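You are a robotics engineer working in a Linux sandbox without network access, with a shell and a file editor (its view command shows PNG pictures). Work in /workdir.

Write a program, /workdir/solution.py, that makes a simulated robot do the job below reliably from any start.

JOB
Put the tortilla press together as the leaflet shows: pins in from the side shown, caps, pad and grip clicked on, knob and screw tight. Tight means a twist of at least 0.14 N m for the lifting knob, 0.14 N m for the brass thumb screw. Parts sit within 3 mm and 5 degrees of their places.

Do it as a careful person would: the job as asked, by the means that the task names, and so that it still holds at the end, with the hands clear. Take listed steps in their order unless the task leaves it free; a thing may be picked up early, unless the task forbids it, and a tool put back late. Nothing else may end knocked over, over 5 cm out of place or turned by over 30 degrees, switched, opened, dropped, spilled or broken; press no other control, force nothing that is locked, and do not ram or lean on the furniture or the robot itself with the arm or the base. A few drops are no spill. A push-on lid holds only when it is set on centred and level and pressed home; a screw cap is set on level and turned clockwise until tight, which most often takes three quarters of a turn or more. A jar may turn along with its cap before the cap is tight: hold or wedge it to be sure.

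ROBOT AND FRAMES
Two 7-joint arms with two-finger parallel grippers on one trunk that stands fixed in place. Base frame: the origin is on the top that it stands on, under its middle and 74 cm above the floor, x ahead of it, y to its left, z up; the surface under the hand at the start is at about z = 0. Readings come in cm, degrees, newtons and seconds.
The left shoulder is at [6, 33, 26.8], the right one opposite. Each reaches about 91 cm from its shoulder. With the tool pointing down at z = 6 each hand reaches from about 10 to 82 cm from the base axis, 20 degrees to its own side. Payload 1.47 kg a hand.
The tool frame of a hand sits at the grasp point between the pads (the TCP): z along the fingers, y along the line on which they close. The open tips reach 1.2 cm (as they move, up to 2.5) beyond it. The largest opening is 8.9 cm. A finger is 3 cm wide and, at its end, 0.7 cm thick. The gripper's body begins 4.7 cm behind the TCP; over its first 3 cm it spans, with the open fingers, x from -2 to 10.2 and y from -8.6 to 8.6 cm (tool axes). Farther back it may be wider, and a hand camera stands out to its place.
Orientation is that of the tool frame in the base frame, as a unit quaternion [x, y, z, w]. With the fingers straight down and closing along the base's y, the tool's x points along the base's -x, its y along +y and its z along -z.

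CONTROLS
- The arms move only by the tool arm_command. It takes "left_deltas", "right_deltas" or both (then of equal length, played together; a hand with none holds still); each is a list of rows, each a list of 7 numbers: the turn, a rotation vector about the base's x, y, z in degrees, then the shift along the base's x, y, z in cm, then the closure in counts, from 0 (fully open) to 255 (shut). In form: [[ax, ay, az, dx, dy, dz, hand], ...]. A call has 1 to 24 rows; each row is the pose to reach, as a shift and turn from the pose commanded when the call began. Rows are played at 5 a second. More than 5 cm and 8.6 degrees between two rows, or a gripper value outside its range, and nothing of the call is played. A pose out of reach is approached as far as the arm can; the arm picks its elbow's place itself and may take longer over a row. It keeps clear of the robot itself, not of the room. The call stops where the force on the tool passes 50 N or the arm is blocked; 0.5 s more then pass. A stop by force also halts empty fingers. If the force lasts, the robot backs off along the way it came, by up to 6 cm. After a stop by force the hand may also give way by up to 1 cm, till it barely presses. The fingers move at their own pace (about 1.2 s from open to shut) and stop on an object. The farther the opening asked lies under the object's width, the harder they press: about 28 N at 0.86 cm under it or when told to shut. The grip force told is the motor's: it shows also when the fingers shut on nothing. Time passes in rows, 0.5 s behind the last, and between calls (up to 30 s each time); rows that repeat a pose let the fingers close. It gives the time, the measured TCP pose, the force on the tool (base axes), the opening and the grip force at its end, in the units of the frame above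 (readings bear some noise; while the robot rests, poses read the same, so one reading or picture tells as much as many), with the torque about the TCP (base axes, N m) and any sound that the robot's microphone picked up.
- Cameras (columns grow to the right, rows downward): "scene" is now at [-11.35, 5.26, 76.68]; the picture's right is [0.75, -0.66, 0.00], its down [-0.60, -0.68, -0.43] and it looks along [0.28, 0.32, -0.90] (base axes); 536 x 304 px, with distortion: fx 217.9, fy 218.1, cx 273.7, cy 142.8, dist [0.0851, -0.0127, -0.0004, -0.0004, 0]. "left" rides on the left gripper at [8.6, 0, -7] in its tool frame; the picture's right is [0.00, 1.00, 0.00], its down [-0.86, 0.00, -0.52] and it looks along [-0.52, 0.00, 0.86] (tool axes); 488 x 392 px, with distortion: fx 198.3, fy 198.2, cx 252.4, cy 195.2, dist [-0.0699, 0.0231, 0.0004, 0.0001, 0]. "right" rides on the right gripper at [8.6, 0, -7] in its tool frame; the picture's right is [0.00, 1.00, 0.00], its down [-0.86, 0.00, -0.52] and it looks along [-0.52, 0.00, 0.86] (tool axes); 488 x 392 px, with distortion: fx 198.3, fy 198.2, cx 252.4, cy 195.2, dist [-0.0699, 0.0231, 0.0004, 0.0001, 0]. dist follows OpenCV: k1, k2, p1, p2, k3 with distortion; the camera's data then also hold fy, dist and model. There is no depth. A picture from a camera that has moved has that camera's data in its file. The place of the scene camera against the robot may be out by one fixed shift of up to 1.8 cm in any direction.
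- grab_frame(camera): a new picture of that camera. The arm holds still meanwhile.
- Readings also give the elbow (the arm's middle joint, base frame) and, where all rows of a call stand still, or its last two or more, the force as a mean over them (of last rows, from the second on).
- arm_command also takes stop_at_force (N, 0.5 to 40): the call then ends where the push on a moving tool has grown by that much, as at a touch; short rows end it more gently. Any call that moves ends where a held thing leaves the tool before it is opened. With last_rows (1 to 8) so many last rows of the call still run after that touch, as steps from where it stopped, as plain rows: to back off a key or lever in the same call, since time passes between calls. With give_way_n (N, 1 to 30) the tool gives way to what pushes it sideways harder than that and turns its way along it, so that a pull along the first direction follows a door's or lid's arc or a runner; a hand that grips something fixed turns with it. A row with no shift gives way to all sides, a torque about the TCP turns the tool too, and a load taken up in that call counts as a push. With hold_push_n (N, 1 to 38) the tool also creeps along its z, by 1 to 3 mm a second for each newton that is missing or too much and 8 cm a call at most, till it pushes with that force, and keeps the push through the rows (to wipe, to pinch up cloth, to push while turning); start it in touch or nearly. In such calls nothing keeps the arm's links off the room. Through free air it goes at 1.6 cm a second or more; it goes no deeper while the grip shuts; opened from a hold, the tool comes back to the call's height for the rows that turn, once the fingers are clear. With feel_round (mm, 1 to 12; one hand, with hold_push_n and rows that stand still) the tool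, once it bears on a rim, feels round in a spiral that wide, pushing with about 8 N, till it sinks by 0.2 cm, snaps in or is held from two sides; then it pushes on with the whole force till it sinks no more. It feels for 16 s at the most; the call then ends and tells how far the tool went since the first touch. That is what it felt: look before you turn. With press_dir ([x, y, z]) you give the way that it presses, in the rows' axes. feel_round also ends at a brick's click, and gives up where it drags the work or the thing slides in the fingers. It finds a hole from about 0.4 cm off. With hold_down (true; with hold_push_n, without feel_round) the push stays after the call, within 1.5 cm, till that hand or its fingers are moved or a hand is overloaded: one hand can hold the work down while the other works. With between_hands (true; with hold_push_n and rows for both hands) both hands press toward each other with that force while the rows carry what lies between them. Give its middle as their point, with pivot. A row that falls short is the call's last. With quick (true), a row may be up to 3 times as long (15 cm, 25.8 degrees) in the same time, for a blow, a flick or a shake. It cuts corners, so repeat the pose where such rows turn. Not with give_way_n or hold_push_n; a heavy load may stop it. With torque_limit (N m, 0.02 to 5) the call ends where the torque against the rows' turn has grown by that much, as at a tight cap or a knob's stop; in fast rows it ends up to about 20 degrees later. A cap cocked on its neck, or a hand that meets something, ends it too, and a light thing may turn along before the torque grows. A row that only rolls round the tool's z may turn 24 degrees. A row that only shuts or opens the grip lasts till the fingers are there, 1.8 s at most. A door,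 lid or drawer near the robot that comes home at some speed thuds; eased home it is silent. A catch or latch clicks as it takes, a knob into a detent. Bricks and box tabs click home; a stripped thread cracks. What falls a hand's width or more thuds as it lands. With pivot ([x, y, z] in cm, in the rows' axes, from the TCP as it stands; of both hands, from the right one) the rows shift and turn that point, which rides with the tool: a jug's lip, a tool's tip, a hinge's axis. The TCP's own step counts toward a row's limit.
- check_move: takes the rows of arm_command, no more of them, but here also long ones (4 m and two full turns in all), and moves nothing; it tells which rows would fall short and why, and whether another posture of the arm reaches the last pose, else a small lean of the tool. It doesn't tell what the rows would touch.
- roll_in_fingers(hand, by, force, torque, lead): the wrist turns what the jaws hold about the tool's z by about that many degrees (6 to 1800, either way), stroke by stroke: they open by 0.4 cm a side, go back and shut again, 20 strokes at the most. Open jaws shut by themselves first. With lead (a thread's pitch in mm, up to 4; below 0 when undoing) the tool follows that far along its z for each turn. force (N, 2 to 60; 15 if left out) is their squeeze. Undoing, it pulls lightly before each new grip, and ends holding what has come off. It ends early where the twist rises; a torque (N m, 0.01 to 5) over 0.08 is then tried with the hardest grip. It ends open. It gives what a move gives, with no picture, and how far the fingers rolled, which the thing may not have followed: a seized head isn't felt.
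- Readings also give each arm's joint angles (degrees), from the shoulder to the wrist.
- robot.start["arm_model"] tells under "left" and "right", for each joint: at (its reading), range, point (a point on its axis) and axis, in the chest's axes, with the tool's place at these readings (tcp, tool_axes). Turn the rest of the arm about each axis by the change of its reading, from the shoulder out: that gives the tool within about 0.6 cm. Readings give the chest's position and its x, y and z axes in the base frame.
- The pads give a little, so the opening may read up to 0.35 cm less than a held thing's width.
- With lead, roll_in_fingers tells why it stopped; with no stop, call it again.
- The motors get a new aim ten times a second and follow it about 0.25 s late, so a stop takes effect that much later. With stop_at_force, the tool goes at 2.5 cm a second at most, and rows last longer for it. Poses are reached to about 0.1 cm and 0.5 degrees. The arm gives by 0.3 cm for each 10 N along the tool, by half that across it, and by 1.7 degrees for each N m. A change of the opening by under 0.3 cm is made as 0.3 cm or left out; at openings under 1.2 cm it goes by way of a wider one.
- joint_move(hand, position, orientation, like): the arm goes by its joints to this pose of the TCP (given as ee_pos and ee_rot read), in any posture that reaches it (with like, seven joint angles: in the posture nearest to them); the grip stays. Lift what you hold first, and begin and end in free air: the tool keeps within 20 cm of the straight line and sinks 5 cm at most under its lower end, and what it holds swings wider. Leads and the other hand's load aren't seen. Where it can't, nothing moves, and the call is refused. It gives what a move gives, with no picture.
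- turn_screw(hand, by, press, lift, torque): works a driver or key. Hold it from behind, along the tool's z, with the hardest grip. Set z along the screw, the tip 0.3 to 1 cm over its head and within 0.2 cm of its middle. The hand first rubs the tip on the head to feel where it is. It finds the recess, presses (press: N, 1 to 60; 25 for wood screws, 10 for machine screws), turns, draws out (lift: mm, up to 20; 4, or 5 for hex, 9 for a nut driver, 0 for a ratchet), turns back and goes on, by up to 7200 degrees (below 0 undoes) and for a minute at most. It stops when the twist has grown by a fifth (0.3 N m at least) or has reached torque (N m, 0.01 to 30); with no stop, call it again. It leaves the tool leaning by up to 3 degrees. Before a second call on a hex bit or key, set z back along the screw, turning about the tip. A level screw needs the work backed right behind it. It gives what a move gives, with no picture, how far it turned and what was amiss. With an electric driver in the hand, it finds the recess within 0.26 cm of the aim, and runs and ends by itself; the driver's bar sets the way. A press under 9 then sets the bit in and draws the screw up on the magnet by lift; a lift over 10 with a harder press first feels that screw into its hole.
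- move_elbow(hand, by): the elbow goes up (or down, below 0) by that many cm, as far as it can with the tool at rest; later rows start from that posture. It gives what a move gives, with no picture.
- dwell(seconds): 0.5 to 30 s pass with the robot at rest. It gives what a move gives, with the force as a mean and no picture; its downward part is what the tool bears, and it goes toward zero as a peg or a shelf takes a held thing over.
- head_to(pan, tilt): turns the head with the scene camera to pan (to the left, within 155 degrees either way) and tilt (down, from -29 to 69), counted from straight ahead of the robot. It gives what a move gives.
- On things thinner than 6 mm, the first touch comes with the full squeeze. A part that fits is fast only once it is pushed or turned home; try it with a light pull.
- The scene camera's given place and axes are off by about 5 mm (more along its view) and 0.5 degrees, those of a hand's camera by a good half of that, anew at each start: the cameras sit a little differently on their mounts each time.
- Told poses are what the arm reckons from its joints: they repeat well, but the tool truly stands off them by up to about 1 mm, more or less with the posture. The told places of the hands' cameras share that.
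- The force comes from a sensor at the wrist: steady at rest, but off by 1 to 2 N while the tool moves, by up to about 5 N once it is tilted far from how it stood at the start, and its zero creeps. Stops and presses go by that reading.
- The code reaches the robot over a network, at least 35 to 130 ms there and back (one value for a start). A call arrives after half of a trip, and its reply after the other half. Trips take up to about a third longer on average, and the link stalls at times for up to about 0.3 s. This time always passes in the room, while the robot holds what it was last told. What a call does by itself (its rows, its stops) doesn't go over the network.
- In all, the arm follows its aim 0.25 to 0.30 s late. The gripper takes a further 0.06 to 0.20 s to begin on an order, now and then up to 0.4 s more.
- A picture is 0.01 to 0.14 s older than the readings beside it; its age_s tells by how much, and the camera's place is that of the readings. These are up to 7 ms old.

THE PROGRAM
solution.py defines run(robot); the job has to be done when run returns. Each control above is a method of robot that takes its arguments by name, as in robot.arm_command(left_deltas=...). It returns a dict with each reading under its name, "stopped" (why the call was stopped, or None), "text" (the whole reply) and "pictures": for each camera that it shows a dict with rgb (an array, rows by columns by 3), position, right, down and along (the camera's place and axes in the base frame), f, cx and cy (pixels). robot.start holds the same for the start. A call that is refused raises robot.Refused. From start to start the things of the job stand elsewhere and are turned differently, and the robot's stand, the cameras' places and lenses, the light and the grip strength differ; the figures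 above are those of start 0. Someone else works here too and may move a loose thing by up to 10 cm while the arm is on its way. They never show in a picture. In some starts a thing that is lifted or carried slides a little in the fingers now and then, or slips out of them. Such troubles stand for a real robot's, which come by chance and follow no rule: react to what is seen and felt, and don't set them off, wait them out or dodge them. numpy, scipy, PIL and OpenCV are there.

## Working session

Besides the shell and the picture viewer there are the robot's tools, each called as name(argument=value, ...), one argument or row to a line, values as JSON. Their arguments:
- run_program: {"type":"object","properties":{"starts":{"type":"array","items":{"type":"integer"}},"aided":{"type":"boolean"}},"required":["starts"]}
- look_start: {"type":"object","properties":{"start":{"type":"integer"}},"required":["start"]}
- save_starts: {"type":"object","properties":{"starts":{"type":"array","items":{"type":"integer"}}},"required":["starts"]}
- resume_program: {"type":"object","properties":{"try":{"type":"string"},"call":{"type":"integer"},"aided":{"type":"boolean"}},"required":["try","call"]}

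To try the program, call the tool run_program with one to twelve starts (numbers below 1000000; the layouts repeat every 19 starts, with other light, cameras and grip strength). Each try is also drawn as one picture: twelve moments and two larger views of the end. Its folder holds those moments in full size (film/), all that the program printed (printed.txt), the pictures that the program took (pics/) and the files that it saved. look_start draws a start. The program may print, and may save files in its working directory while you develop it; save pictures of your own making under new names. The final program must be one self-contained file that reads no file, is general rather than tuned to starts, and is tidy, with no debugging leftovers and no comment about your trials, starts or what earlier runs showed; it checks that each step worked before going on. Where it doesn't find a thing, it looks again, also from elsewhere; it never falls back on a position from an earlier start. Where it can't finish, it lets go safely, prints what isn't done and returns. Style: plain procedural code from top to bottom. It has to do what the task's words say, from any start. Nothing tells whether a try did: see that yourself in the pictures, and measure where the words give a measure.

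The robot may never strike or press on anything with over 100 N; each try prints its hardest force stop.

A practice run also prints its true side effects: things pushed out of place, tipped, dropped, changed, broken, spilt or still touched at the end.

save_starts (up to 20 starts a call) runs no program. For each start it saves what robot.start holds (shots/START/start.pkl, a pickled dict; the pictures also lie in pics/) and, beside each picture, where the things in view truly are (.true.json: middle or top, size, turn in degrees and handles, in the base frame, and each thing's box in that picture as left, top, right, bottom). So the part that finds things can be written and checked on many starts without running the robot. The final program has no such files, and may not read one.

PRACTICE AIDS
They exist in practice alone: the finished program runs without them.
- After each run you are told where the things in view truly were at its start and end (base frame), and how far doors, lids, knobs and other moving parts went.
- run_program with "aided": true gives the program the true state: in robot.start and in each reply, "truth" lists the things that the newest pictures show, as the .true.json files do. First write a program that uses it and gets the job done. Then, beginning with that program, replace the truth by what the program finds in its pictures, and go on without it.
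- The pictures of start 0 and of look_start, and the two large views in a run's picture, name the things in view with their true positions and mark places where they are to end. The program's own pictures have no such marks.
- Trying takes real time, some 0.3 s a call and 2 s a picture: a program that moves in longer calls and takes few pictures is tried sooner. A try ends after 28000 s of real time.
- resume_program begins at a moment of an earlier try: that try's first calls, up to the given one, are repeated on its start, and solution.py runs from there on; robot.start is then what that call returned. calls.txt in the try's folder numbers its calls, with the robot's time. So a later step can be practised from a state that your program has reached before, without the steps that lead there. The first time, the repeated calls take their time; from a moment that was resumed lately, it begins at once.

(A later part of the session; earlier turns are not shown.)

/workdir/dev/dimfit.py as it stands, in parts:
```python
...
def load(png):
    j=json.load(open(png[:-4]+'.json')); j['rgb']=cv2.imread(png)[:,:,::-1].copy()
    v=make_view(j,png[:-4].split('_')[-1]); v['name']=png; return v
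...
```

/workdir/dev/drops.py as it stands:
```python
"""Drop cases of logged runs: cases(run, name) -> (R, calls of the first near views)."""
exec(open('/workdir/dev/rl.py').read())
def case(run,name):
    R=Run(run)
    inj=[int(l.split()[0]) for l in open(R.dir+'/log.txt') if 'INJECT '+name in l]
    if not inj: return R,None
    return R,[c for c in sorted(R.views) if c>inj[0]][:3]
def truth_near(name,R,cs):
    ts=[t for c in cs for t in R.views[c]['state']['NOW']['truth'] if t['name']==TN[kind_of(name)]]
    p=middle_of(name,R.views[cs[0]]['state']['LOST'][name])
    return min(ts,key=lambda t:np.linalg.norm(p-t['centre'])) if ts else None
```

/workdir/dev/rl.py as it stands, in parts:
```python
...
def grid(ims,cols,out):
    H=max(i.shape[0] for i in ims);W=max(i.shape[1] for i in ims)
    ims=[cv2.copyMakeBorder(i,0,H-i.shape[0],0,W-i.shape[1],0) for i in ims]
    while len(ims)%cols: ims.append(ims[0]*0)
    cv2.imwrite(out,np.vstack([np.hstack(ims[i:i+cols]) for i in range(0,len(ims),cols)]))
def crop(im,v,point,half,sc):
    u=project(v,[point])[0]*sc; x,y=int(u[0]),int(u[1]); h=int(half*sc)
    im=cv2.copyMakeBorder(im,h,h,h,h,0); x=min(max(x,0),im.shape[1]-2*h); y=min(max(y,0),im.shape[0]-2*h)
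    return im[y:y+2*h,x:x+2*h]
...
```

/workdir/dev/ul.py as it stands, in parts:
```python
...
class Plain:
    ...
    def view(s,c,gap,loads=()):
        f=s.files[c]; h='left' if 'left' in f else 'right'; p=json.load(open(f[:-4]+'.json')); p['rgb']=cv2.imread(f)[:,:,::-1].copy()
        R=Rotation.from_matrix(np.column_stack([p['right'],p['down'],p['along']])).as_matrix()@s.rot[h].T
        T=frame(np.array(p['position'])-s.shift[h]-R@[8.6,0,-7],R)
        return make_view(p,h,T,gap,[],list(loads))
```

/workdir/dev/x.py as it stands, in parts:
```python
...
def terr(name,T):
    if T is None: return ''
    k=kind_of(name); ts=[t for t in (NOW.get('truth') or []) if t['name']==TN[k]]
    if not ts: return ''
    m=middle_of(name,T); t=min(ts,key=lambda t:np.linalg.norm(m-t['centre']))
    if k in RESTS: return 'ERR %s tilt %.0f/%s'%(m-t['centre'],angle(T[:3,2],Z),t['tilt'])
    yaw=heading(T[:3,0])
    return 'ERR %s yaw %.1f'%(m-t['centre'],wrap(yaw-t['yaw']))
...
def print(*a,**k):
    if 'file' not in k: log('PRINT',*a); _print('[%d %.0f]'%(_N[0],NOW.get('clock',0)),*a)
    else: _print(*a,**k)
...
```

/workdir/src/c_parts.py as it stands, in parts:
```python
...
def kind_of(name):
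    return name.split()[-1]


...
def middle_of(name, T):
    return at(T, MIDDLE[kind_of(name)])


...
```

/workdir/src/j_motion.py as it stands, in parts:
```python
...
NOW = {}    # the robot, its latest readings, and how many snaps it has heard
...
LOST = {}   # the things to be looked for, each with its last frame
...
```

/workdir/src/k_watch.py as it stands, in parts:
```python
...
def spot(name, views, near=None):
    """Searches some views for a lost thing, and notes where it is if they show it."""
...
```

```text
[145 282] INJECT back pin share 0.55 at [43.72 40.31  8.77]
[145 282] back pin: the back pin was dropped
[250 483] INJECT back cap share 0.4 at [43.2  19.93  9.23]
[250 483] back cap: the back cap was dropped
[317 604] INJECT pad share 0.4 at [18.93 13.21 10.06]
[317 604] pad: the pad was dropped
[388 726] INJECT knob share 1.0 at [31.57 33.2  12.5 ]
[388 726] knob: the knob was dropped
[508 966] INJECT screw share 1.0 at [31.57 23.13 12.33]
[508 966] screw: the screw was dropped
[676 1334] INJECT lever share 0.2 at [31.18 22.24 15.68]
[676 1334] lever: the lever was dropped
[707 1399] lever: the lever can't be found
[740 1486] lever: the lever can't be found
[777 1581] lever: the lever can't be found
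[808 1670] lever: the lever can't be found
[839 1760] lever: the lever can't be found
[839 1760] GIVE UP lever
[839 1760] cpu 457
[839 1760] end

start 19: the program ran to its end; ended at 1665 s after 801 calls; force stops 0; side effects: none; picture: runs/064_start19/film.png
truly, at the start (base frame, cm): press base middle [36.5, 37.1, 2.4], turned -92.0 degrees; press liner middle [38.5, 61.9, 1.2], turned -91.0 degrees; top plate middle [8.0, 56.4, 1.6], turned -99.0 degrees; press lever middle [25.1, 21.9, 3.3], turned -96.0 degrees; hinge pin middle [14.0, 13.7, 2.1], turned 174.0 degrees; hinge pin middle [19.0, 13.2, 2.1], turned 174.0 degrees; pin cap middle [13.4, 6.6, 1.6], turned 174.0 degrees; lever pad middle [51.8, 4.6, 0.7], turned -106.0 degrees; lifting knob middle [46.7, 9.8, 1.5], turned -9.0 degrees; brass thumb screw middle [23.5, 9.1, 2.1], turned 122.0 degrees; lever grip middle [31.4, 14.6, 1.9], turned -96.0 degrees; sausage slice middle [42.0, -2.7, 1.5], turned -82.0 degrees; sausage slice middle [35.5, -2.7, 1.5], turned -90.0 degrees; cheese cube middle [42.0, -8.7, 1.7], turned -82.0 degrees; long tasting plate middle [35.5, -5.5, 0.4], turned -90.0 degrees; cheese cube middle [35.5, -8.7, 1.7], turned -90.0 degrees
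truly, at the end (base frame, cm): press base middle [36.5, 37.1, 2.4], turned -92.0 degrees; press liner middle [36.6, 35.6, 3.4], turned -92.0 degrees; top plate middle [38.1, 37.0, 4.0], turned -91.0 degrees; press lever middle [32.1, 37.0, 4.2], turned -92.0 degrees; hinge pin middle [14.1, 13.7, 2.1], turned 174.0 degrees; hinge pin middle [46.2, 37.2, 3.5], turned 179.0 degrees; pin cap middle [13.4, 6.6, 1.6], turned 174.0 degrees; pin cap middle [46.1, 33.0, 3.6], turned 179.0 degrees; lever pad middle [36.6, 37.0, 5.4], turned -69.0 degrees; lifting knob middle [45.3, 32.1, 1.4], turned -146.0 degrees; brass thumb screw middle [34.3, 32.1, 5.4], turned 135.0 degrees; lever grip middle [31.4, 14.6, 1.9], turned -96.0 degrees; press leaflet middle [62.8, 40.2, 13.3], turned -90.0 degrees; skewer leaflet middle [63.4, -27.0, 13.3], turned -90.0 degrees; skewer stand middle [37.5, -27.0, 1.5], turned -90.0 degrees; narrow tasting plate middle [39.0, -46.2, 0.4], turned -90.0 degrees
[34 79] INJECT liner share 0.2 at [39.07 34.95  9.3 ]
[34 79] liner: the liner was dropped
[76 145] INJECT plate share 0.85 at [36.18 40.11 12.85]
[76 145] plate: the plate was dropped
[123 225] INJECT back pin share 1.0 at [46.52 49.36  8.99]
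[123 225] back pin: the back pin was dropped
[173 322] INJECT back cap share 0.2 at [37.96 14.92  9.38]
[173 322] back cap: the back cap was dropped
[294 539] INJECT pad share 0.0 at [51.88  4.62  9.11]
[294 539] pad: the pad was dropped
[415 776] INJECT knob share 0.2 at [40.66 36.15 10.26]
[415 776] knob: the knob was dropped
[443 829] knob: the knob can't be found
[471 896] knob: the knob can't be found
[501 965] knob: the knob can't be found
[531 1034] knob: the knob can't be found
[559 1102] knob: the knob can't be found
[559 1102] GIVE UP knob
[559 1102] knob: skipped
[578 1152] INJECT screw share 0.85 at [34.28 32.11 12.25]
[578 1152] screw: the screw was dropped
[651 1274] INJECT lever share 1.0 at [28.41 37.24 15.98]
[651 1274] lever: the lever was dropped
[681 1335] lever: the lever can't be found
[715 1423] lever: the lever can't be found
[745 1505] lever: the lever can't be found
[775 1586] lever: the lever can't be found
[801 1665] lever: the lever can't be found
[801 1665] GIVE UP lever
[801 1665] cpu 464
[801 1665] end

start 20: the program ran to its end; ended at 1820 s after 948 calls; force stops 0; side effects: none; picture: runs/064_start20/film.png
truly, at the start (base frame, cm): press base middle [30.2, 26.7, 2.4], turned -85.0 degrees; press liner middle [40.4, 49.4, 1.2], turned -92.0 degrees; top plate middle [19.5, 47.5, 1.6], turned 9.0 degrees; press lever middle [28.8, 10.9, 3.3], turned -93.0 degrees; hinge pin middle [18.1, 2.2, 2.1], turned 177.0 degrees; hinge pin middle [23.1, 1.9, 2.1], turned 177.0 degrees; pin cap middle [17.7, -4.9, 1.6], turned 177.0 degrees; pin cap middle [22.7, -5.2, 1.6], turned 177.0 degrees; lever pad middle [47.5, 19.0, 0.7], turned -90.0 degrees; lifting knob middle [48.2, -0.8, 1.5], turned 64.0 degrees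; brass thumb screw middle [28.3, -4.5, 2.1], turned 139.0 degrees; lever grip middle [35.3, 3.8, 1.9], turned -93.0 degrees; press leaflet middle [62.8, 25.3, 13.3], turned -91.0 degrees; sausage slice middle [42.0, -12.7, 1.5], turned -82.0 degrees; sausage slice middle [35.5, -12.7, 1.5], turned -90.0 degrees; cheese cube middle [42.0, -18.7, 1.7], turned -82.0 degrees
truly, at the end (base frame, cm): press base middle [37.4, 29.9, 2.4], turned -105.0 degrees; press liner middle [36.9, 28.3, 3.4], turned -105.0 degrees; top plate middle [38.8, 29.6, 4.0], turned -106.0 degrees; press lever middle [36.9, 30.0, 4.9], turned -106.0 degrees; hinge pin middle [30.2, 39.5, 0.6], turned 155.0 degrees; hinge pin middle [46.7, 27.7, 3.5], turned 164.0 degrees; pin cap middle [17.8, -4.9, 1.6], turned 176.0 degrees; pin cap middle [45.6, 23.6, 3.5], turned -16.0 degrees; lifting knob middle [36.7, 35.4, 5.8], turned 32.0 degrees; brass thumb screw middle [44.2, 51.0, 0.9], turned 109.0 degrees; lever grip middle [44.3, 28.0, 6.7], turned -106.0 degrees; press leaflet middle [62.8, 25.3, 13.3], turned -91.0 degrees; parts board middle [29.7, 3.3, 2.6], turned -94.0 degrees; rubber pad middle [23.8, 50.5, 0.1], turned -85.0 degrees; skewer leaflet middle [63.4, -37.0, 13.3], turned -90.0 degrees; skewer stand middle [37.5, -37.0, 1.5], turned -90.0 degrees
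[24 67] liner: the base is not where it was
[43 99] liner: there is no room to fit the liner
[59 125] INJECT liner share 0.4 at [31.39 16.67  9.49]
[59 125] liner: the liner was dropped
[102 193] INJECT plate share 0.7 at [36.23 23.63 12.41]
[102 193] plate: the plate was dropped
[143 262] INJECT back pin share 0.2 at [40.05 21.53  8.75]
[143 262] back pin: the back pin was dropped
[223 420] INJECT back cap share 1.0 at [39.93 15.11  9.18]
[223 420] back cap: the back cap was dropped
[313 587] INJECT pad share 1.0 at [37.26 29.89 12.52]
[313 587] pad: the pad was dropped
[366 678] pad: the pad has slipped out of the fingers
[425 769] INJECT knob share 0.85 at [36.64 35.33 12.53]
[425 769] knob: the knob was dropped
[485 883] INJECT screw share 0.55 at [35.2  20.69 11.13]
[485 883] screw: the screw was dropped
[583 1084] screw: the screw has slipped out of the fingers
[668 1250] GIVE UP screw
[668 1250] screw: skipped
[680 1271] INJECT lever share 0.2 at [32.2  17.1  12.78]
[680 1271] lever: the lever was dropped
[730 1369] INJECT front pin share 1.0 at [31.44 44.47  9.31]
[730 1369] front pin: the front pin was dropped
[767 1433] front pin: the front pin can't be found
[793 1490] front pin: the front pin can't be found
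[825 1555] front pin: the front pin can't be found
[855 1616] front pin: the front pin can't be found
[883 1677] front pin: the front pin can't be found
[883 1677] GIVE UP front pin
[883 1677] front pin: skipped
[903 1728] INJECT grip share 1.0 at [50.82 26.05 12.4 ]
[903 1728] grip: the grip was dropped
[948 1820] cpu 391
[948 1820] end

start 21: the program ran to its end; ended at 1749 s after 842 calls; force stops 0; side effects: none; picture: runs/064_start21/film.png
truly, at the start (base frame, cm): press base middle [27.3, 28.8, 2.4], turned 102.0 degrees; press liner middle [39.7, 51.9, 1.2], turned -97.0 degrees; top plate middle [15.4, 52.4, 1.6], turned 141.0 degrees; press lever middle [36.3, 12.0, 3.3], turned -89.0 degrees; hinge pin middle [26.2, 2.6, 2.1], turned -179.0 degrees; hinge pin middle [31.2, 2.6, 2.1], turned -179.0 degrees; pin cap middle [26.4, -4.5, 1.6], turned -179.0 degrees; pin cap middle [31.4, -4.4, 1.6], turned -179.0 degrees; lever pad middle [52.4, -10.4, 0.7], turned 86.0 degrees; lifting knob middle [19.1, 8.4, 1.5], turned 16.0 degrees; brass thumb screw middle [45.0, 28.5, 1.3], turned -1.0 degrees; lever grip middle [43.3, 5.5, 1.9], turned -89.0 degrees; parts board middle [37.6, 4.6, 2.6], turned -89.0 degrees; sausage slice middle [42.0, -12.7, 1.5], turned -82.0 degrees; sausage slice middle [35.5, -12.7, 1.5], turned -90.0 degrees; cheese cube middle [42.0, -18.7, 1.7], turned -82.0 degrees
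truly, at the end (base frame, cm): press base middle [36.3, 37.4, 2.4], turned 117.0 degrees; press liner middle [35.5, 38.6, 3.4], turned 118.0 degrees; top plate middle [35.0, 36.7, 4.0], turned 118.0 degrees; press lever middle [35.5, 34.2, 4.5], turned 118.0 degrees; hinge pin middle [26.3, 2.6, 2.1], turned -179.0 degrees; hinge pin middle [28.0, 32.7, 3.5], turned -153.0 degrees; pin cap middle [26.4, -4.5, 1.6], turned -179.0 degrees; pin cap middle [25.5, 36.2, 0.9], turned -145.0 degrees; lever pad middle [36.3, 37.4, 5.4], turned 105.0 degrees; lifting knob middle [40.6, 34.0, 5.8], turned 85.0 degrees; brass thumb screw middle [36.0, 42.9, 5.4], turned 105.0 degrees; lever grip middle [43.4, 5.5, 1.9], turned -89.0 degrees; skewer leaflet middle [63.4, -37.0, 13.3], turned -90.0 degrees; skewer stand middle [37.5, -37.0, 1.5], turned -90.0 degrees; press leaflet middle [63.4, 27.5, 13.3], turned -90.0 degrees; rubber pad middle [21.9, 47.9, 0.1], turned -80.0 degrees
[26 69] liner: the liner is not where it was
[43 106] INJECT liner share 0.85 at [26.   37.97 10.05]
[43 106] liner: the liner was dropped
[106 212] INJECT plate share 0.7 at [45.9  27.31 12.88]
[106 212] plate: the plate was dropped
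[157 297] INJECT back pin share 0.4 at [33.57 15.34  9.73]
[157 297] back pin: the back pin was dropped
[173 330] back pin: the back pin can't be taken
[285 597] INJECT back cap share 1.0 at [24.83 39.73  9.21]
[285 597] back cap: the back cap was dropped
[313 645] back cap: the back cap can't be found
[343 705] back cap: the back cap can't be found
[371 762] back cap: the back cap can't be found
[401 822] back cap: the back cap can't be found
[427 876] back cap: the back cap can't be found
[427 876] GIVE UP back cap
[427 876] back cap: skipped
[450 922] INJECT pad share 0.7 at [36.51 37.21 12.55]
[450 922] pad: the pad was dropped
[542 1080] INJECT knob share 0.55 at [39.9  30.86 11.98]
[542 1080] knob: the knob was dropped
[596 1169] INJECT screw share 0.85 at [35.97 42.9  12.26]
[596 1169] screw: the screw was dropped
[664 1308] thread missed screw
[686 1346] INJECT lever share 1.0 at [38.74 35.56 15.69]
[686 1346] lever: the lever was dropped
[718 1410] lever: the lever can't be found
[750 1495] lever: the lever can't be found
[780 1579] lever: the lever can't be found
[812 1665] lever: the lever can't be found
[842 1749] lever: the lever can't be found
[842 1749] GIVE UP lever
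[842 1749] cpu 490
[842 1749] end

start 23: the program ran to its end; ended at 1353 s after 718 calls; force stops 0; side effects: none; picture: runs/064_start23/film.png
truly, at the start (base frame, cm): press base middle [37.0, 27.6, 2.4], turned 74.0 degrees; press liner middle [45.0, 50.4, 1.2], turned 90.0 degrees; top plate middle [23.3, 52.1, 1.6], turned 134.0 degrees; press lever middle [31.7, 11.8, 3.3], turned -92.0 degrees; hinge pin middle [21.2, 2.9, 2.1], turned 178.0 degrees; hinge pin middle [26.2, 2.7, 2.1], turned 178.0 degrees; pin cap middle [21.0, -4.2, 1.6], turned 178.0 degrees; pin cap middle [26.0, -4.4, 1.6], turned 178.0 degrees; lever pad middle [36.4, -4.2, 1.5], turned -50.0 degrees; lifting knob middle [12.1, 0.8, 1.5], turned -13.0 degrees; brass thumb screw middle [51.4, -8.2, 1.3], turned -174.0 degrees; lever grip middle [38.4, 4.9, 1.9], turned -92.0 degrees; sausage slice middle [42.0, -12.7, 1.5], turned -82.0 degrees; parts board middle [32.7, 4.3, 2.6], turned -92.0 degrees; sausage slice middle [35.5, -12.7, 1.5], turned -90.0 degrees; cheese cube middle [42.0, -18.7, 1.7], turned -82.0 degrees
truly, at the end (base frame, cm): press base middle [38.6, 27.4, 2.4], turned 80.0 degrees; top plate middle [37.2, 27.6, 4.0], turned 80.0 degrees; press lever middle [39.0, 27.3, 4.9], turned 81.0 degrees; hinge pin middle [29.1, 28.6, 3.5], turned -10.0 degrees; pin cap middle [29.8, 32.8, 3.6], turned -11.0 degrees; lifting knob middle [39.9, 22.0, 5.8], turned -27.0 degrees; lever grip middle [31.7, 28.5, 6.7], turned 81.0 degrees; rubber pad middle [25.1, 48.8, 0.1], turned -87.0 degrees; parts board middle [32.7, 4.3, 2.6], turned -92.0 degrees; press leaflet middle [63.2, 26.2, 13.3], turned -90.0 degrees; skewer leaflet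 middle [63.4, -37.0, 13.3], turned -90.0 degrees; skewer stand middle [37.5, -37.0, 1.5], turned -90.0 degrees; cheese cube middle [42.0, -18.7, 1.7], turned -82.0 degrees; steel pick middle [22.3, -37.0, 5.8], turned -90.0 degrees; steel pick middle [22.3, -33.0, 5.8], turned -90.0 degrees; steel pick middle [22.3, -41.0, 5.8], turned -90.0 degrees
[46 101] liner: the liner is not where it was
[64 137] INJECT liner share 0.4 at [39.23 36.89 10.11]
[64 137] liner: the liner was dropped
[104 202] INJECT plate share 0.55 at [42.09 42.83 12.84]
[104 202] plate: the plate was dropped
[151 289] INJECT back pin share 0.0 at [26.38  7.17  8.85]
[151 289] back pin: the back pin was dropped
[202 399] INJECT back cap share 0.85 at [31.04 36.22  9.22]
[202 399] back cap: the back cap was dropped
[295 571] INJECT pad share 0.2 at [40.69 18.04 10.16]
[295 571] pad: the pad was dropped
[354 669] INJECT knob share 0.0 at [12.04  0.81  9.99]
[354 669] knob: the knob was dropped
[413 766] INJECT screw share 0.2 at [48.54 13.81 10.03]
[413 766] screw: the screw was dropped
[505 928] thread missed screw
[532 971] INJECT lever share 0.4 at [35.14 18.26 12.8 ]
[532 971] lever: the lever was dropped
[578 1056] INJECT front pin share 1.0 at [45.76 13.39  8.87]
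[578 1056] front pin: the front pin was dropped
[627 1160] INJECT front cap share 0.7 at [48.23 24.8  11.79]
[627 1160] front cap: the front cap was dropped
[689 1282] INJECT grip share 1.0 at [24.79 29.85 12.31]
[689 1282] grip: the grip was dropped
[718 1353] cpu 240
[718 1353] end

start 25: the program ran to its end; ended at 1502 s after 707 calls; force stops 0; side effects: none; picture: runs/064_start25/film.png
truly, at the start (base frame, cm): press base middle [34.6, 30.3, 2.4], turned -93.0 degrees; press liner middle [41.2, 53.5, 1.2], turned 20.0 degrees; top plate middle [13.1, 52.6, 1.6], turned -100.0 degrees; press lever middle [35.3, 11.7, 3.3], turned -88.0 degrees; hinge pin middle [25.4, 2.0, 2.1], turned -178.0 degrees; hinge pin middle [30.4, 2.2, 2.1], turned -178.0 degrees; pin cap middle [25.7, -5.0, 1.6], turned -178.0 degrees; pin cap middle [30.7, -4.9, 1.6], turned -178.0 degrees; lever pad middle [49.2, 18.1, 0.7], turned 160.0 degrees; lifting knob middle [13.1, 10.5, 1.5], turned -124.0 degrees; brass thumb screw middle [34.8, 3.8, 2.1], turned -4.0 degrees; lever grip middle [42.5, 5.3, 1.9], turned -88.0 degrees; parts board middle [36.8, 4.2, 2.6], turned -88.0 degrees; sausage slice middle [42.0, -12.7, 1.5], turned -82.0 degrees; sausage slice middle [35.5, -12.7, 1.5], turned -90.0 degrees; rubber pad middle [21.3, 50.0, 0.1], turned -86.0 degrees
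truly, at the end (base frame, cm): press base middle [34.6, 30.3, 2.4], turned -93.0 degrees; press liner middle [34.5, 28.8, 3.4], turned -94.0 degrees; top plate middle [36.1, 30.2, 4.0], turned -94.0 degrees; press lever middle [36.0, 23.1, 2.1], turned -82.0 degrees; hinge pin middle [25.4, 2.0, 2.1], turned -178.0 degrees; hinge pin middle [44.2, 30.2, 3.5], turned 177.0 degrees; pin cap middle [25.8, -5.1, 1.6], turned -178.0 degrees; pin cap middle [44.0, 25.9, 3.5], turned 177.0 degrees; lever pad middle [35.3, 32.7, 4.0], turned -14.0 degrees; lifting knob middle [32.8, 35.5, 5.8], turned -104.0 degrees; brass thumb screw middle [34.1, 26.6, 4.6], turned 2.0 degrees; lever grip middle [42.5, 5.3, 1.9], turned -88.0 degrees; skewer leaflet middle [63.4, -37.0, 13.3], turned -90.0 degrees; press leaflet middle [63.0, 26.7, 13.3], turned -90.0 degrees; skewer stand middle [37.5, -37.0, 1.5], turned -90.0 degrees; cheese cube middle [42.0, -18.7, 1.7], turned -82.0 degrees
[34 83] INJECT liner share 1.0 at [33.66 21.14 10.19]
[34 83] liner: the liner was dropped
[76 147] INJECT plate share 0.7 at [34.17 33.2  12.95]
[76 147] plate: the plate was dropped
[117 216] INJECT back pin share 1.0 at [44.94 42.16  8.81]
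[117 216] back pin: the back pin was dropped
[177 322] INJECT back cap share 0.2 at [42.39 12.86  9.84]
[177 322] back cap: the back cap was dropped
[334 591] INJECT pad share 0.7 at [34.62 30.45 12.63]
[334 591] pad: the pad was dropped
[392 730] pad: the right hand did not get to [ -3. -31.  11.]
[403 757] pad: the left hand did not get to [ -5. -34.  11.]
[411 785] pad: the right hand did not get to [ -3. -35.  11.]
[418 800] pad: the right hand did not get to [ -4. -33.  11.]
[427 829] pad: the left hand did not get to [ -5. -34.  11.]
[427 829] GIVE UP pad
[427 829] pad: skipped
[454 872] INJECT knob share 0.55 at [32.45 31.91 11.92]
[454 872] knob: the knob was dropped
[507 967] INJECT screw share 0.85 at [32.04 25.41 12.23]
[507 967] screw: the screw was dropped
[519 993] screw: the screw can't be taken
[531 1032] screw: the screw can't be taken
[543 1072] screw: the screw can't be taken
[555 1111] screw: the screw can't be taken
[567 1150] screw: the screw can't be taken
[567 1150] GIVE UP screw
[567 1150] screw: skipped
[579 1179] INJECT lever share 0.55 at [28.95 30.5  15.66]
[579 1179] lever: the lever was dropped
[585 1188] lever: the lever can't be taken
[618 1274] lever: the lever can't be found
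[647 1357] lever: the lever can't be taken
[673 1428] lever: the lever can't be found
[707 1502] lever: the lever can't be found
[707 1502] GIVE UP lever
[707 1502] cpu 424
[707 1502] end
```

```bash
cd /workdir && cat > dev/t_fall2.py <<'E'
exec(open('/workdir/dev/drops.py').read())
from multiprocessing import Pool
def one(a):
    s,name=a; run='064_start%d'%s
    R,cs=case(run,name)
    if not cs: return None
    t=truth_near(name,R,cs); vs=[R.view(c) for c in cs]; t0=time.process_time(); NOW['truth']=[t] if t else []
    near=middle_of(name,LOST[name]); rec={}
    global search,search_fallen
    s0,f0=search,search_fallen
    def s1(*a): rec['c']=s0(*a); return rec['c']
    def f1(*a): rec['e']=f0(*a); return rec['e']
    search,search_fallen=s1,f1
    spot(name,vs,near); search,search_fallen=s0,f0
    d=lambda k: '%s %.2f %s'%(k,rec[k][0],terr(name,rec[k][1])[4:]) if k in rec else ''
    return '%d %s %s | %s | %s | true %s t%s d%.0f cpu %.0f'%(s,name,'LOST' if name in LOST else 'ok',d('c'),d('e'),t and t['centre'],t and t['tilt'],np.linalg.norm(near[:2]-t['centre'][:2]) if t else -1,time.process_time()-t0)
BAD=[(13,'knob'),(14,'knob'),(19,'knob'),(13,'screw'),(14,'screw'),(16,'screw'),(12,'screw'),(25,'screw'),(17,'lever'),(18,'lever'),(19,'lever'),(21,'lever'),(25,'lever'),(13,'back pin'),(14,'back pin'),(20,'front pin'),(21,'back cap'),(25,'pad')]
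if __name__=='__main__':
  sel=[b for b in BAD if len(sys.argv)<2 or kind_of(b[1]) in sys.argv[1:]]
  with Pool(2) as p:
    for r in p.imap(one,sel):
        if r: print(r,flush=True)
E
OMP_NUM_THREADS=1 python3 dev/t_fall2.py 2>&1 | cut -c1-200
```

```text
13 knob LOST | c 0.00  | e -0.15 [ 1.8  -1.28  0.59] tilt 75/90 | true [13.8, 32.9, 1.4] t90 d18 cpu 9
14 knob LOST | c 0.00  | e 0.62 [ 0.04 -0.02  0.02] tilt 69/69 | true [21.6, 78.8, 1.5] t69 d10 cpu 8
19 knob LOST | c 0.66 [ 0.15  0.54 -0.14] tilt 69/90 | e 0.05 [10.27 12.2  -0.18] tilt 75/90 | true [45.3, 32.1, 1.4] t90 d6 cpu 9
13 screw LOST | c 0.68 [-0.03 -0.03  0.04] tilt 57/56 | e 0.62 [0.99 0.17 0.13] tilt 11/56 | true [38.5, 21.8, 0.9] t56 d6 cpu 9
14 screw LOST | c 0.14 [-0.15  0.83  0.07] tilt 90/90 | e -0.03 [24.78  7.02  0.09] tilt 84/90 | true [9.7, 39.2, 1.2] t90 d15 cpu 8
16 screw LOST | c 0.77 [-0.02  0.09  0.03] tilt 57/57 | e 0.65 [-0.07 -0.34  0.19] tilt 40/57 | true [35.1, 18.4, 0.9] t57 d7 cpu 9
12 screw LOST | c 0.79 [-0.17 -0.22 -0.37] tilt 57/180 | e -0.11 [ 0.48 11.04  0.05] tilt 7/180 | true [25.4, 58.3, 1.3] t180 d13 cpu 8
25 screw ok | c 0.00  | e 1.29 [-0.35  0.44 -1.19] tilt 46/180 | true [34.1, 26.6, 4.6] t180 d2 cpu 7
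17 lever LOST | c 0.00  | e 0.06 [-0.26 -1.99 -1.18] yaw -102.3 | true [28.9, 45.3, 4.3] t76 d10 cpu 16
18 lever LOST | c 0.43 [-0.04  1.98 -1.42] yaw 1.9 | e 0.51 [-0.44  0.76  0.29] yaw -166.9 | true [36.0, 15.9, 2.1] t90 d7 cpu 17
19 lever LOST | c 0.00  | e 0.77 [ 0.12  0.   -0.21] yaw -0.3 | true [32.1, 37.0, 4.2] t80 d2 cpu 15
21 lever LOST | c 0.00  | e 0.26 [-0.28  0.46  0.14] yaw 2.1 | true [35.5, 34.2, 4.5] t97 d1 cpu 14
25 lever ok | c 0.00  | e 1.13 [-0.04  0.05 -0.06] yaw -0.6 | true [36.0, 23.1, 2.1] t93 d9 cpu 15
13 back pin LOST | c 0.00  | e 0.13 [-19.92  11.97  -3.95] tilt 87/103 | true [43.2, 29.9, 4.3] t103 d10 cpu 8
14 back pin LOST | c 0.18 [-10.22   2.74  -1.65] tilt 64/38 | e 0.14 [-16.65  28.44  -3.71] tilt 87/38 | true [34.5, 44.5, 4.0] t38 d17 cpu 9
20 front pin LOST | c 0.11 [ 0.09 -0.09 -0.01] tilt 86/94 | e 0.67 [ 0.51  7.   -0.27] tilt 85/94 | true [30.2, 39.5, 0.6] t94 d1 cpu 9
21 back cap LOST | c 0.42 [-0.21 -0.11 -0.  ] tilt 180/180 | e 0.02 [ 1.19 17.72 -0.17] tilt 74/180 | true [25.5, 36.2, 0.9] t180 d2 cpu 4
25 pad LOST | c 0.00  | e 0.70 [-0.2  -0.18  0.02] tilt 18/0 | true [35.3, 32.7, 4.0] t0 d2 cpu 4
```

```bash
cd /workdir && cat > dev/t_fv2.py <<'E'
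exec(open('/workdir/dev/drops.py').read())
ims=[]
for a in sys.argv[2:]:
    s,name=a.split(':'); run='064_start'+s
    R,cs=case(run,name); t=truth_near(name,R,cs); vs=[R.view(c) for c in cs]
    half=int(sys.argv[1])
    for v in vs:
        im=cv2.resize(v['rgb'][:,:,::-1],None,fx=3,fy=3,interpolation=cv2.INTER_CUBIC)
        im=cv2.resize(crop(im,v,t['centre'],half,3),(230,230),interpolation=cv2.INTER_AREA); cv2.putText(im,a,(2,12),0,0.45,(0,255,255),1); cv2.circle(im,(115,115),2,(255,0,255),-1); ims.append(im)
grid(ims,6,'v/a.png')
E
python3 dev/t_fv2.py 42 13:knob 14:knob 19:knob 13:screw 14:screw 16:screw 12:screw "13:back pin" "14:back pin" "20:front pin" "21:back cap" 25:pad
```

```text
(no output)
```

View /workdir/v/a.png

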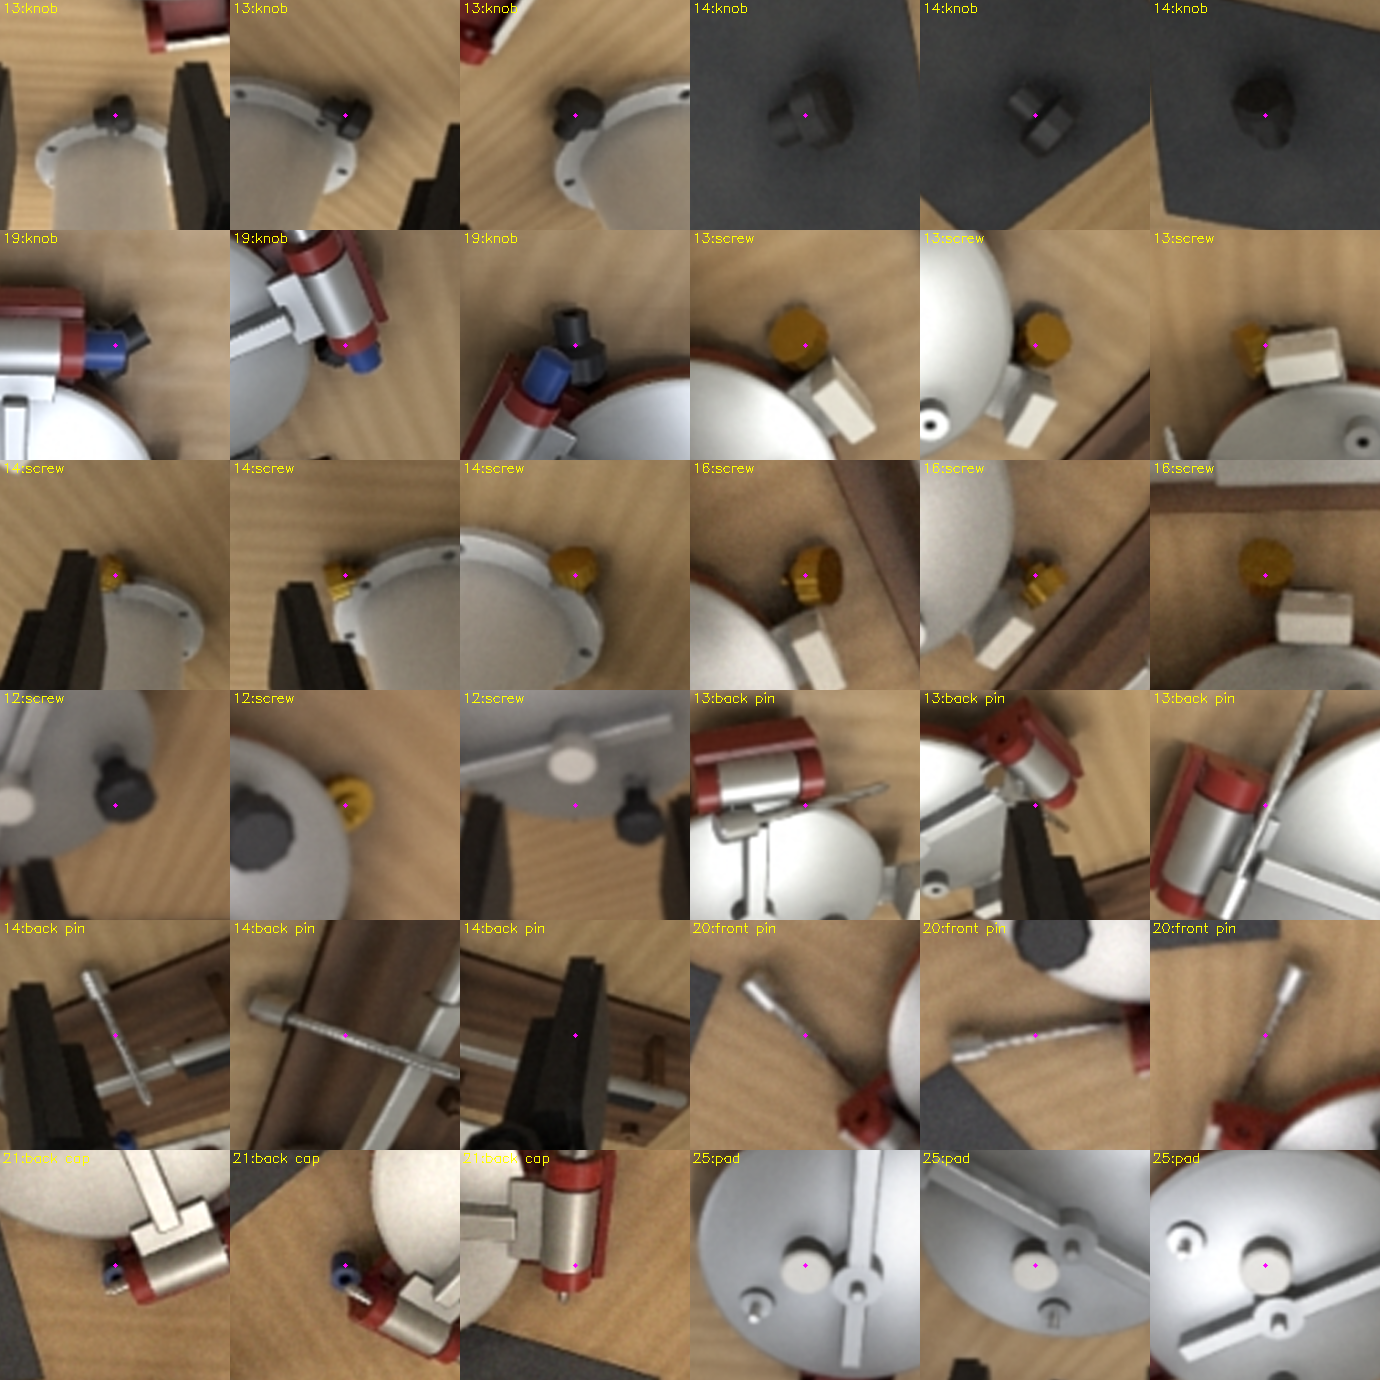

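```bash
cd /workdir && L(){ awk -v p="INJECT $2" '$0~p{f=1} f' runs/064_start$1/log.txt | grep -v "look \|travelled\| \. \|== work\|push left\|let go\|way_to_seat None\|LOSE\|way_by_table None" | sed -n "$3p" | cut -c1-5,13-175; echo; }; L 12 liner 4,12; L 25 pad 4,14; L 13 "back pin" 4,16; L 20 screw 4,40 | grep -v loose | cut -c1-140
```

```text
  60     search liner mark 1.90 [31.6  76.66  0.06] x-130.3 z[0. 0. 1.] ERR [ 0.04 -0.08 -0.14] yaw -0.3 cpu 3.2
  60   fetch liner
  60     way_to_seat left cost 3.6 start-tool [25.62 69.6   3.26] x139.5 z[-0.02  0.   -1.  ] goal-tool [ 8.96 64.39  5.2 ] x78.3 z[ 0.  0. -1.]
  64     loose liner mark 1.97 [31.62 76.6   0.11] x-130.5 z[0.02 0.   1.  ] ERR [ 0.08 -0.13 -0.06] yaw -0.5
  66     loose liner mark 1.87 [31.65 76.59  0.11] x-130.5 z[0.02 0.   1.  ] ERR [ 0.11 -0.14 -0.06] yaw -0.5
  70 PRINT liner: the fingers met something on their way to the liner
  70   find liner
  77     search liner mark 1.89 [31.56 76.66  0.05] x-130.3 z[0. 0. 1.] ERR [ 0.   -0.08 -0.14] yaw -0.3 cpu 3.3
  77   fetch liner

 340     search pad mark 0.00 False 
 362     search pad mark 1.34 [ -3.79 -33.63  -0.  ] x0.3 z[-0. -0.  1.] ERR [-39.09 -66.33  -3.3 ] tilt 0/0 cpu 1.3
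 386   search pad mark 1.64 [ -2.04 -31.48  -0.  ] x5.0 z[-0. -0.  1.] ERR [-37.34 -64.18  -3.3 ] tilt 0/0
 386   fetch pad
 386     way_by_table right cost 17.0 start-tool [ -2.68 -31.37   3.06] x170.0 z[ 0.49 -0.09 -0.87] goal-tool [15.25 -5.86  3.06] x90.0 z[-0.   -0.5  -0.87] cpu 4.3
 392     REFUSED joint_move it found no way there; nothing moved
 392 PRINT pad: the right hand did not get to [ -3. -31.  11.]
 392   fetch pad
 392     way_by_table left cost 22.8 start-tool [ -3.37 -31.     2.69] x-20.0 z[ 0.81 -0.3  -0.5 ] goal-tool [14.03 -7.2   2.69] x30.0 z[ 0.75  0.43 -0.5 ] cpu 4.3
 392     way_to_shove pad left 15.4 [ -3.73 -34.19   3.  ] x180.0 z[ 0.5  -0.   -0.87] -> [ -2.64 -27.99   3.  ]
 394     REFUSED joint_move it found no way there; nothing moved

 168     search back pin mark 0.00 False  cpu 4.4
 190     search back pin mark 1.07 [ 0.41 -4.79  0.25] x-44.6 z[ 0.71 -0.7   0.08] ERR [-19.56 -10.97  -1.49] tilt 86/90 cpu 4.4
 201   search back pin mark 0.43 [ 1.58 -4.02  0.28] x-55.5 z[ 0.56 -0.82  0.08] ERR [-19.05 -10.76  -1.46] tilt 85/90 cpu 4.8
 201   find back pin
 215     search back pin mark 0.65 [ 0.49 -5.06  0.26] x-43.5 z[ 0.72 -0.69  0.08] ERR [-19.43 -11.19  -1.48] tilt 85/90 cpu 4.3
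 236     search back pin mark 0.96 [ 0.71 -4.7   0.24] x-46.5 z[ 0.69 -0.72  0.08] ERR [-19.37 -11.    -1.5 ] tilt 86/90 cpu 3.2
 236   fetch back pin
 236     way_to_shove back pin left 3.5 [ 5.87 -7.09  2.88] x-60.0 z[-0.13  0.22 -0.97] -> [  1.04 -11.14   2.88]
 247   find back pin
 264     search back pin mark 0.70 [ 0.51 -4.99  0.25] x-43.4 z[ 0.72 -0.69  0.08] ERR [-19.4  -11.11  -1.49] tilt 85/90 cpu 5.3
 294     search back pin mark 1.04 [ 0.57 -4.78  0.25] x-45.3 z[ 0.7  -0.71  0.08] ERR [-19.44 -11.    -1.49] tilt 86/90 cpu 4.8
 305   search back pin mark 0.48 [ 0.2  -5.11  0.25] x-40.1 z[ 0.76 -0.64  0.08] ERR [-19.54 -11.04  -1.49] tilt 85/90 cpu 4.8
 305   find back pin

 491     search screw mark 1.49 [35.53 17.4   2.57] x-180.0 z[ 0.  0. -1.] ERR [ 0.03 -0.1  -0.04] tilt 180/180 cpu 1.3
 497   search screw mark 1.21 [35.5  17.47  2.6 ] x180.0 z[ 0. -0. -1.] ERR [ 0.   -0.03 -0.01] tilt 180/180 cpu 1.5
 497   fetch screw
 497     way_by_table left cost 24.3 start-tool [35.44 17.65  2.97] x110.0 z[ 0.09 -0.24 -0.97] goal-tool [41.64 49.96  2.97] x30.0 z[ 0.75 
 497     way_to_shove screw left 5.2 [32.75 16.84  2.88] x90.0 z[ 0.    0.26 -0.97] -> [39.05 16.84  2.88]
 509   find screw
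 516     search screw mark 1.53 [41.1  17.34  2.6 ] x-180.0 z[ 0.  0. -1.] ERR [ 0.   -0.06 -0.01] tilt 180/180 cpu 1.4
 522   search screw mark 1.23 [41.05 17.44  2.59] x180.0 z[ 0. -0. -1.] ERR [-0.05  0.04 -0.02] tilt 180/180 cpu 1.3
 522   fetch screw
 522     way_by_table left cost 21.2 start-tool [40.79 16.99  3.14] x60.0 z[ 0.35  0.61 -0.71] goal-tool [44.44 51.58  3.33] x30.0 z[-0.43 -
 522     way_to_shove screw left 4.9 [37.84 18.18  2.88] x-60.0 z[-0.13  0.22 -0.97] -> [43.76 16.02  2.88]
 532   find screw
 539     search screw mark 1.39 [45.36 17.27  2.61] x-180.0 z[-0. -0. -1.] ERR [ 0.06 -0.03  0.  ] tilt 180/180 cpu 1.6
 545   search screw mark 1.36 [45.31 17.3   2.62] x180.0 z[ 0. -0. -1.] ERR [ 0.01 -0.    0.01] tilt 180/180 cpu 1.4
 545   fetch screw
 545     way_by_table left cost 21.0 start-tool [45.15 16.39  2.87] x80.0 z[ 0.12  0.7  -0.71] goal-tool [44.1  51.38  3.24] x30.0 z[-0.43 -
 545     way_to_shove screw left 4.4 [42.63 19.55  2.58] x120.0 z[ 0.  0. -1.] -> [47.45 15.5   2.58] cpu 1.6
 556   find screw
 564     search screw mark 1.79 [49.65 13.67  2.61] x-180.0 z[ 0.  0. -1.] ERR [ 0.05 -0.03 -0.  ] tilt 180/180 cpu 1.4
 570   search screw mark 1.79 [49.62 13.72  2.63] x-180.0 z[ 0.  0. -1.] ERR [0.02 0.02 0.02] tilt 180/180 cpu 1.4
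 570   fetch screw
 570     way_by_table left cost 20.3 start-tool [48.75 14.04  2.88] x-20.0 z[ 0.67 -0.24 -0.71] goal-tool [44.1  51.38  3.24] x30.0 z[-0.43 
 579     closed on screw gap 2.48 at [48.68 14.29  2.92] x-20.2 z[ 0.67 -0.24 -0.7 ]
 580   set_down 
 583 PRINT screw: the screw has slipped out of the fingers
 583   find screw
 591     search screw mark 1.72 [48.73 54.8   2.6 ] x-180.0 z[ 0.  0. -1.] ERR [ 0.13  0.01 -0.01] tilt 180/180 cpu 1.3
 597   search screw mark 1.75 [48.64 54.87  2.63] x-180.0 z[ 0.  0. -1.] ERR [0.04 0.07 0.02] tilt 180/180 cpu 1.2
 597   fetch screw
 597     way_by_table left cost 18.8 start-tool [47.42 54.16  2.72] x30.0 z[ 0.75  0.43 -0.5 ] goal-tool [43.86 51.25  3.27] x30.0 z[-0.22 -
 604     closed on screw gap 2.48 at [47.34 54.33  2.72] x30.3 z[ 0.75  0.43 -0.5 ]
 605   set_down 
 611   find screw
```

```bash
cd /workdir && grep -h "thread \(True\|False\)" runs/064_*/log.txt | awk '{print $4,$6}' | sort | uniq -c | awk '{printf "%s:%s(%s) ",$2,$3,$1}'; echo; for s in 17 21 23; do grep -B7 -A7 "thread False" runs/064_start$s/log.txt | grep -v "look\|PRINT" | cut -c1-5,13-120 | tail -12; echo; done
```

```text
False:-0.2(1) False:-0.4(1) False:-1.0(1) True:-0.3(2) True:-0.4(2) True:-0.7(1) True:-0.8(1) True:-0.9(1) True:-1.0(1) True:-1.2(1) True:0.0(2) True:0.1(1) True:0.5(1) 
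 468     refit plate True share 0.83 col 0.94 [30.08 51.18  2.41] x-98.5 z[-0.  0.  1.] ERR [-0.04 -0.04 -0.11] y
 469     . arm_c l [28.42, 55.84, 8.89] F [-0.4  0.3  0.1] gap 2.8 stopped in row 8 (left hand): the force on the
 470     . arm_c l [28.42, 55.91, 8.87] F [-0.7  0.2  0.5] gap 2.8 stopped in row 3 (left hand): the force on the
 470     push left 0.42 lim 4 at [28.42 55.91  8.87]
 472     . arm_c l [28.15, 56.2, 8.83] F [-1.4 -0.2  5.4] gap 2.8   t=889.1
 473     thread False free -0.4
 476     . arm_c l [28.44, 55.65, 8.75] F [-0.4 -0.1  0.2] gap 2.8 stopped in row 9 (left hand): the force on the
 477     . arm_c l [28.4, 55.7, 8.74] F [-0.4 -0.7  0.3] gap 2.8 stopped in row 3 (left hand): the force on the t
 477     push left 0.29 lim 4 at [28.4  55.7   8.74]
 478     . arm_c l [28.43, 55.67, 8.69] F [-0.7 -1.9  3.5] gap 2.8   t=898.6
 480     . arm_c l [28.03, 55.97, 8.62] F [-0.5  0.5 -5.7] gap 2.8   t=901.8
 481     thread True free -0.4

 658     refit base True share 0.75 col 0.36 [36.23 37.27  0.  ] x117.2 z[0. 0. 1.] ERR [-0.07 -0.13  0.24] yaw 0
 658     refit plate True share 0.86 col 0.85 [36.26 37.33  2.57] x116.8 z[-0.    0.01  1.  ] ERR [-0.18 -0.03  0
 660     . arm_c l [36.66, 43.4, 8.57] F [0.2 0.1 0.6] gap 2.39 stopped in row 7 (left hand): the force on the to
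 661     . arm_c l [36.66, 43.41, 8.57] F [0.3 0.  0.1] gap 2.39 stopped in row 3 (left hand): the force on the t
 661     push left 0.28 lim 4 at [36.66 43.41  8.57]
 664     thread False free -1.0
 667     push left 0.03 lim 4 at [36.81 43.55  8.3 ]
 670     . arm_c l [36.91, 42.98, 8.65] F [ 1.1 -0.3 -5.9] gap 2.39   t=1317.5
 671     thread True free -1.0
 673     let go
 673 == work_on screw
 673 == work_on lever

 500     refit plate True share 0.76 col 0.70 [38.61 27.13  2.55] x79.1 z[-0.  0.  1.] ERR [ 0.03 -0.08  0.02] ya
 501     . arm_c l [41.83, 32.92, 8.51] F [0.4 0.4 0.4] gap 2.4 stopped in row 7 (left hand): the force on the to
 502     . arm_c l [41.73, 32.92, 8.53] F [-0.2  0.5  1.1] gap 2.4 stopped in row 3 (left hand): the force on the
 502     push left 0.24 lim 4 at [41.73 32.92  8.53]
 504     . arm_c l [42.55, 32.58, 8.53] F [-0.1  0.2  4.2] gap 2.4   t=927.0
 505     thread False free -0.2
 509     . arm_c l [41.72, 33.05, 8.71] F [0.3 0.1 0.8] gap 2.4 stopped in row 5 (left hand): the force on the to
 510     . arm_c l [41.71, 33.08, 8.45] F [-0.1  0.2  1. ] gap 2.4 stopped in row 4 (left hand): the force on the
 511     push left 0.16 lim 4 at [41.71 33.08  8.45]
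 513     . arm_c l [42.5, 32.77, 8.43] F [-1.2  1.1  4.1] gap 2.4   t=940.4
 515     thread True free 0.0
 517     let go
```

```bash
cd /workdir && awk '/INJECT liner/{f=1} f' runs/064_start12/log.txt | grep "push left\|arm_c" | head -8 | cut -c1-150; grep -n "^def push" -A22 src/j_motion.py; grep -n "^def robot_shapes" -A16 src/f_arms.py; python3 - <<'E'
import glob,json,numpy as np
P=[]
for f in glob.glob('/workdir/shots/*/pics/*.true.json')+glob.glob('/workdir/shots/*/*.true.json'):
    d=json.load(open(f)); d=d if isinstance(d,list) else d.get('things',d)
    for t in d:
        if isinstance(t,dict) and t.get('name') in ('lever pad','lifting knob','brass thumb screw'): P.append((t.get('centre') or t.get('middle'))[:2])
P=np.array(P); print(len(P),P.min(0),P.max(0),np.linalg.norm(P,axis=1).min(),min(np.linalg.norm(P-[4,s*33],axis=1).min() for s in (1,-1)))
E
```

```text
  68  142.0     . arm_c l [25.7, 69.61, 4.19] F [-0.1 -0.1  0.6] gap 3.31 stopped in row 6 (left hand): the force on the tool changed by as much  t=14
  69  143.7     . arm_c l [25.71, 69.61, 4.19] F [0.3 0.2 0.4] gap 3.31 stopped in row 2 (left hand): the force on the tool changed by as much  t=144.
  69  144.7     push left 0.93 lim 6 at [25.71 69.61  4.19]
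  83  173.2     . arm_c l [26.26, 69.24, 4.18] F [ 0.6 -0.4  0.5] gap 3.31 stopped in row 6 (left hand): the force on the tool changed by as much  t=1
  84  175.2     . arm_c l [26.26, 69.26, 4.19] F [ 0.3 -0.2  0. ] gap 3.31 stopped in row 3 (left hand): the force on the tool changed by as much  t=1
  84  176.3     push left 0.59 lim 6 at [26.26 69.26  4.19]
  98  203.5     . arm_c l [26.24, 69.17, 4.15] F [ 0.  -0.5  1.1] gap 3.31 stopped in row 7 (left hand): the force on the tool changed by as much  t=2
  99  205.5     . arm_c l [26.27, 69.18, 4.15] F [ 0.4 -0.3  0.7] gap 3.31 stopped in row 2 (left hand): the force on the tool changed by as much  t=2
123:def push(hand, goal, limit, step=0.3):
124-    """Moves straight towards a frame till something pushes back. Tells how far short of it the tool ends."""
125-    left = np.inf
126-    for _ in range(4):
127-        stopped = move(hand, goal, step, stop_at_force=limit)
128-        before, left = left, np.linalg.norm(goal[:3, 3] - tool(hand)[:3, 3])
129-        if not stopped or left < 0.15 or before - left < 0.12:
130-            break
131-    if not stopped and left > 0.6:
132-        FAILED.append((hand, goal))
133-    return left
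134-
135-
136-def set_gap(hand, opening):
137-    closure = round(float(np.clip(255 * (1 - opening / OPEN_GAP), 0, 255)))
138-    if closure != CLOSURE[hand] or abs(gap(hand) - opening) > 0.3:
139-        CLOSURE[hand] = closure
140-        play(hand, [tool(hand)])
141-
142-
143-def swing(hand, goal):
144-    """Moves an arm by its joints, into the posture with the elbow up."""
145-    return call("joint_move", hand=hand, position=goal[:3, 3].tolist(), like=postures(hand, goal[None])[0][0].tolist(),
55:def robot_shapes(joints, viewer):
56-    """The trunk and the arms, roughly, as they may show in the picture of one hand's camera."""
57-    part = [upright(0, 0, 0, 8, 5.8), rod((0, 0, 8), (-3, 0, 25), 4.5), rod((-3, 0, 25), (-6, 0, 45), 4.5)]
58-    for hand in HANDS:
59-        tools, places, _ = chain(hand, np.array([joints[hand]], float))
60-        foot, links = SHOULDER[hand] * [1, 1, 0], places[0]
61-        bones = [(foot, links[1], 5.6), (links[1], links[2], 8), (links[3], links[4], 6.5)]
62-        if hand != viewer:
63-            bones.append((links[5], tools[0, :3, 3], 11))
64-        part.append(upright(foot[0], foot[1], 0, 1.5, 6.8))
65-        part += [rod(a + (b - a) * k / 4, a + (b - a) * (k + 1) / 4, r) for a, b, r in bones for k in range(4)]
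66-    return part
67-
68-
207 [  4.5 -25.9] [54.  66.7] 7.905694150420948 11.352973178863765
```

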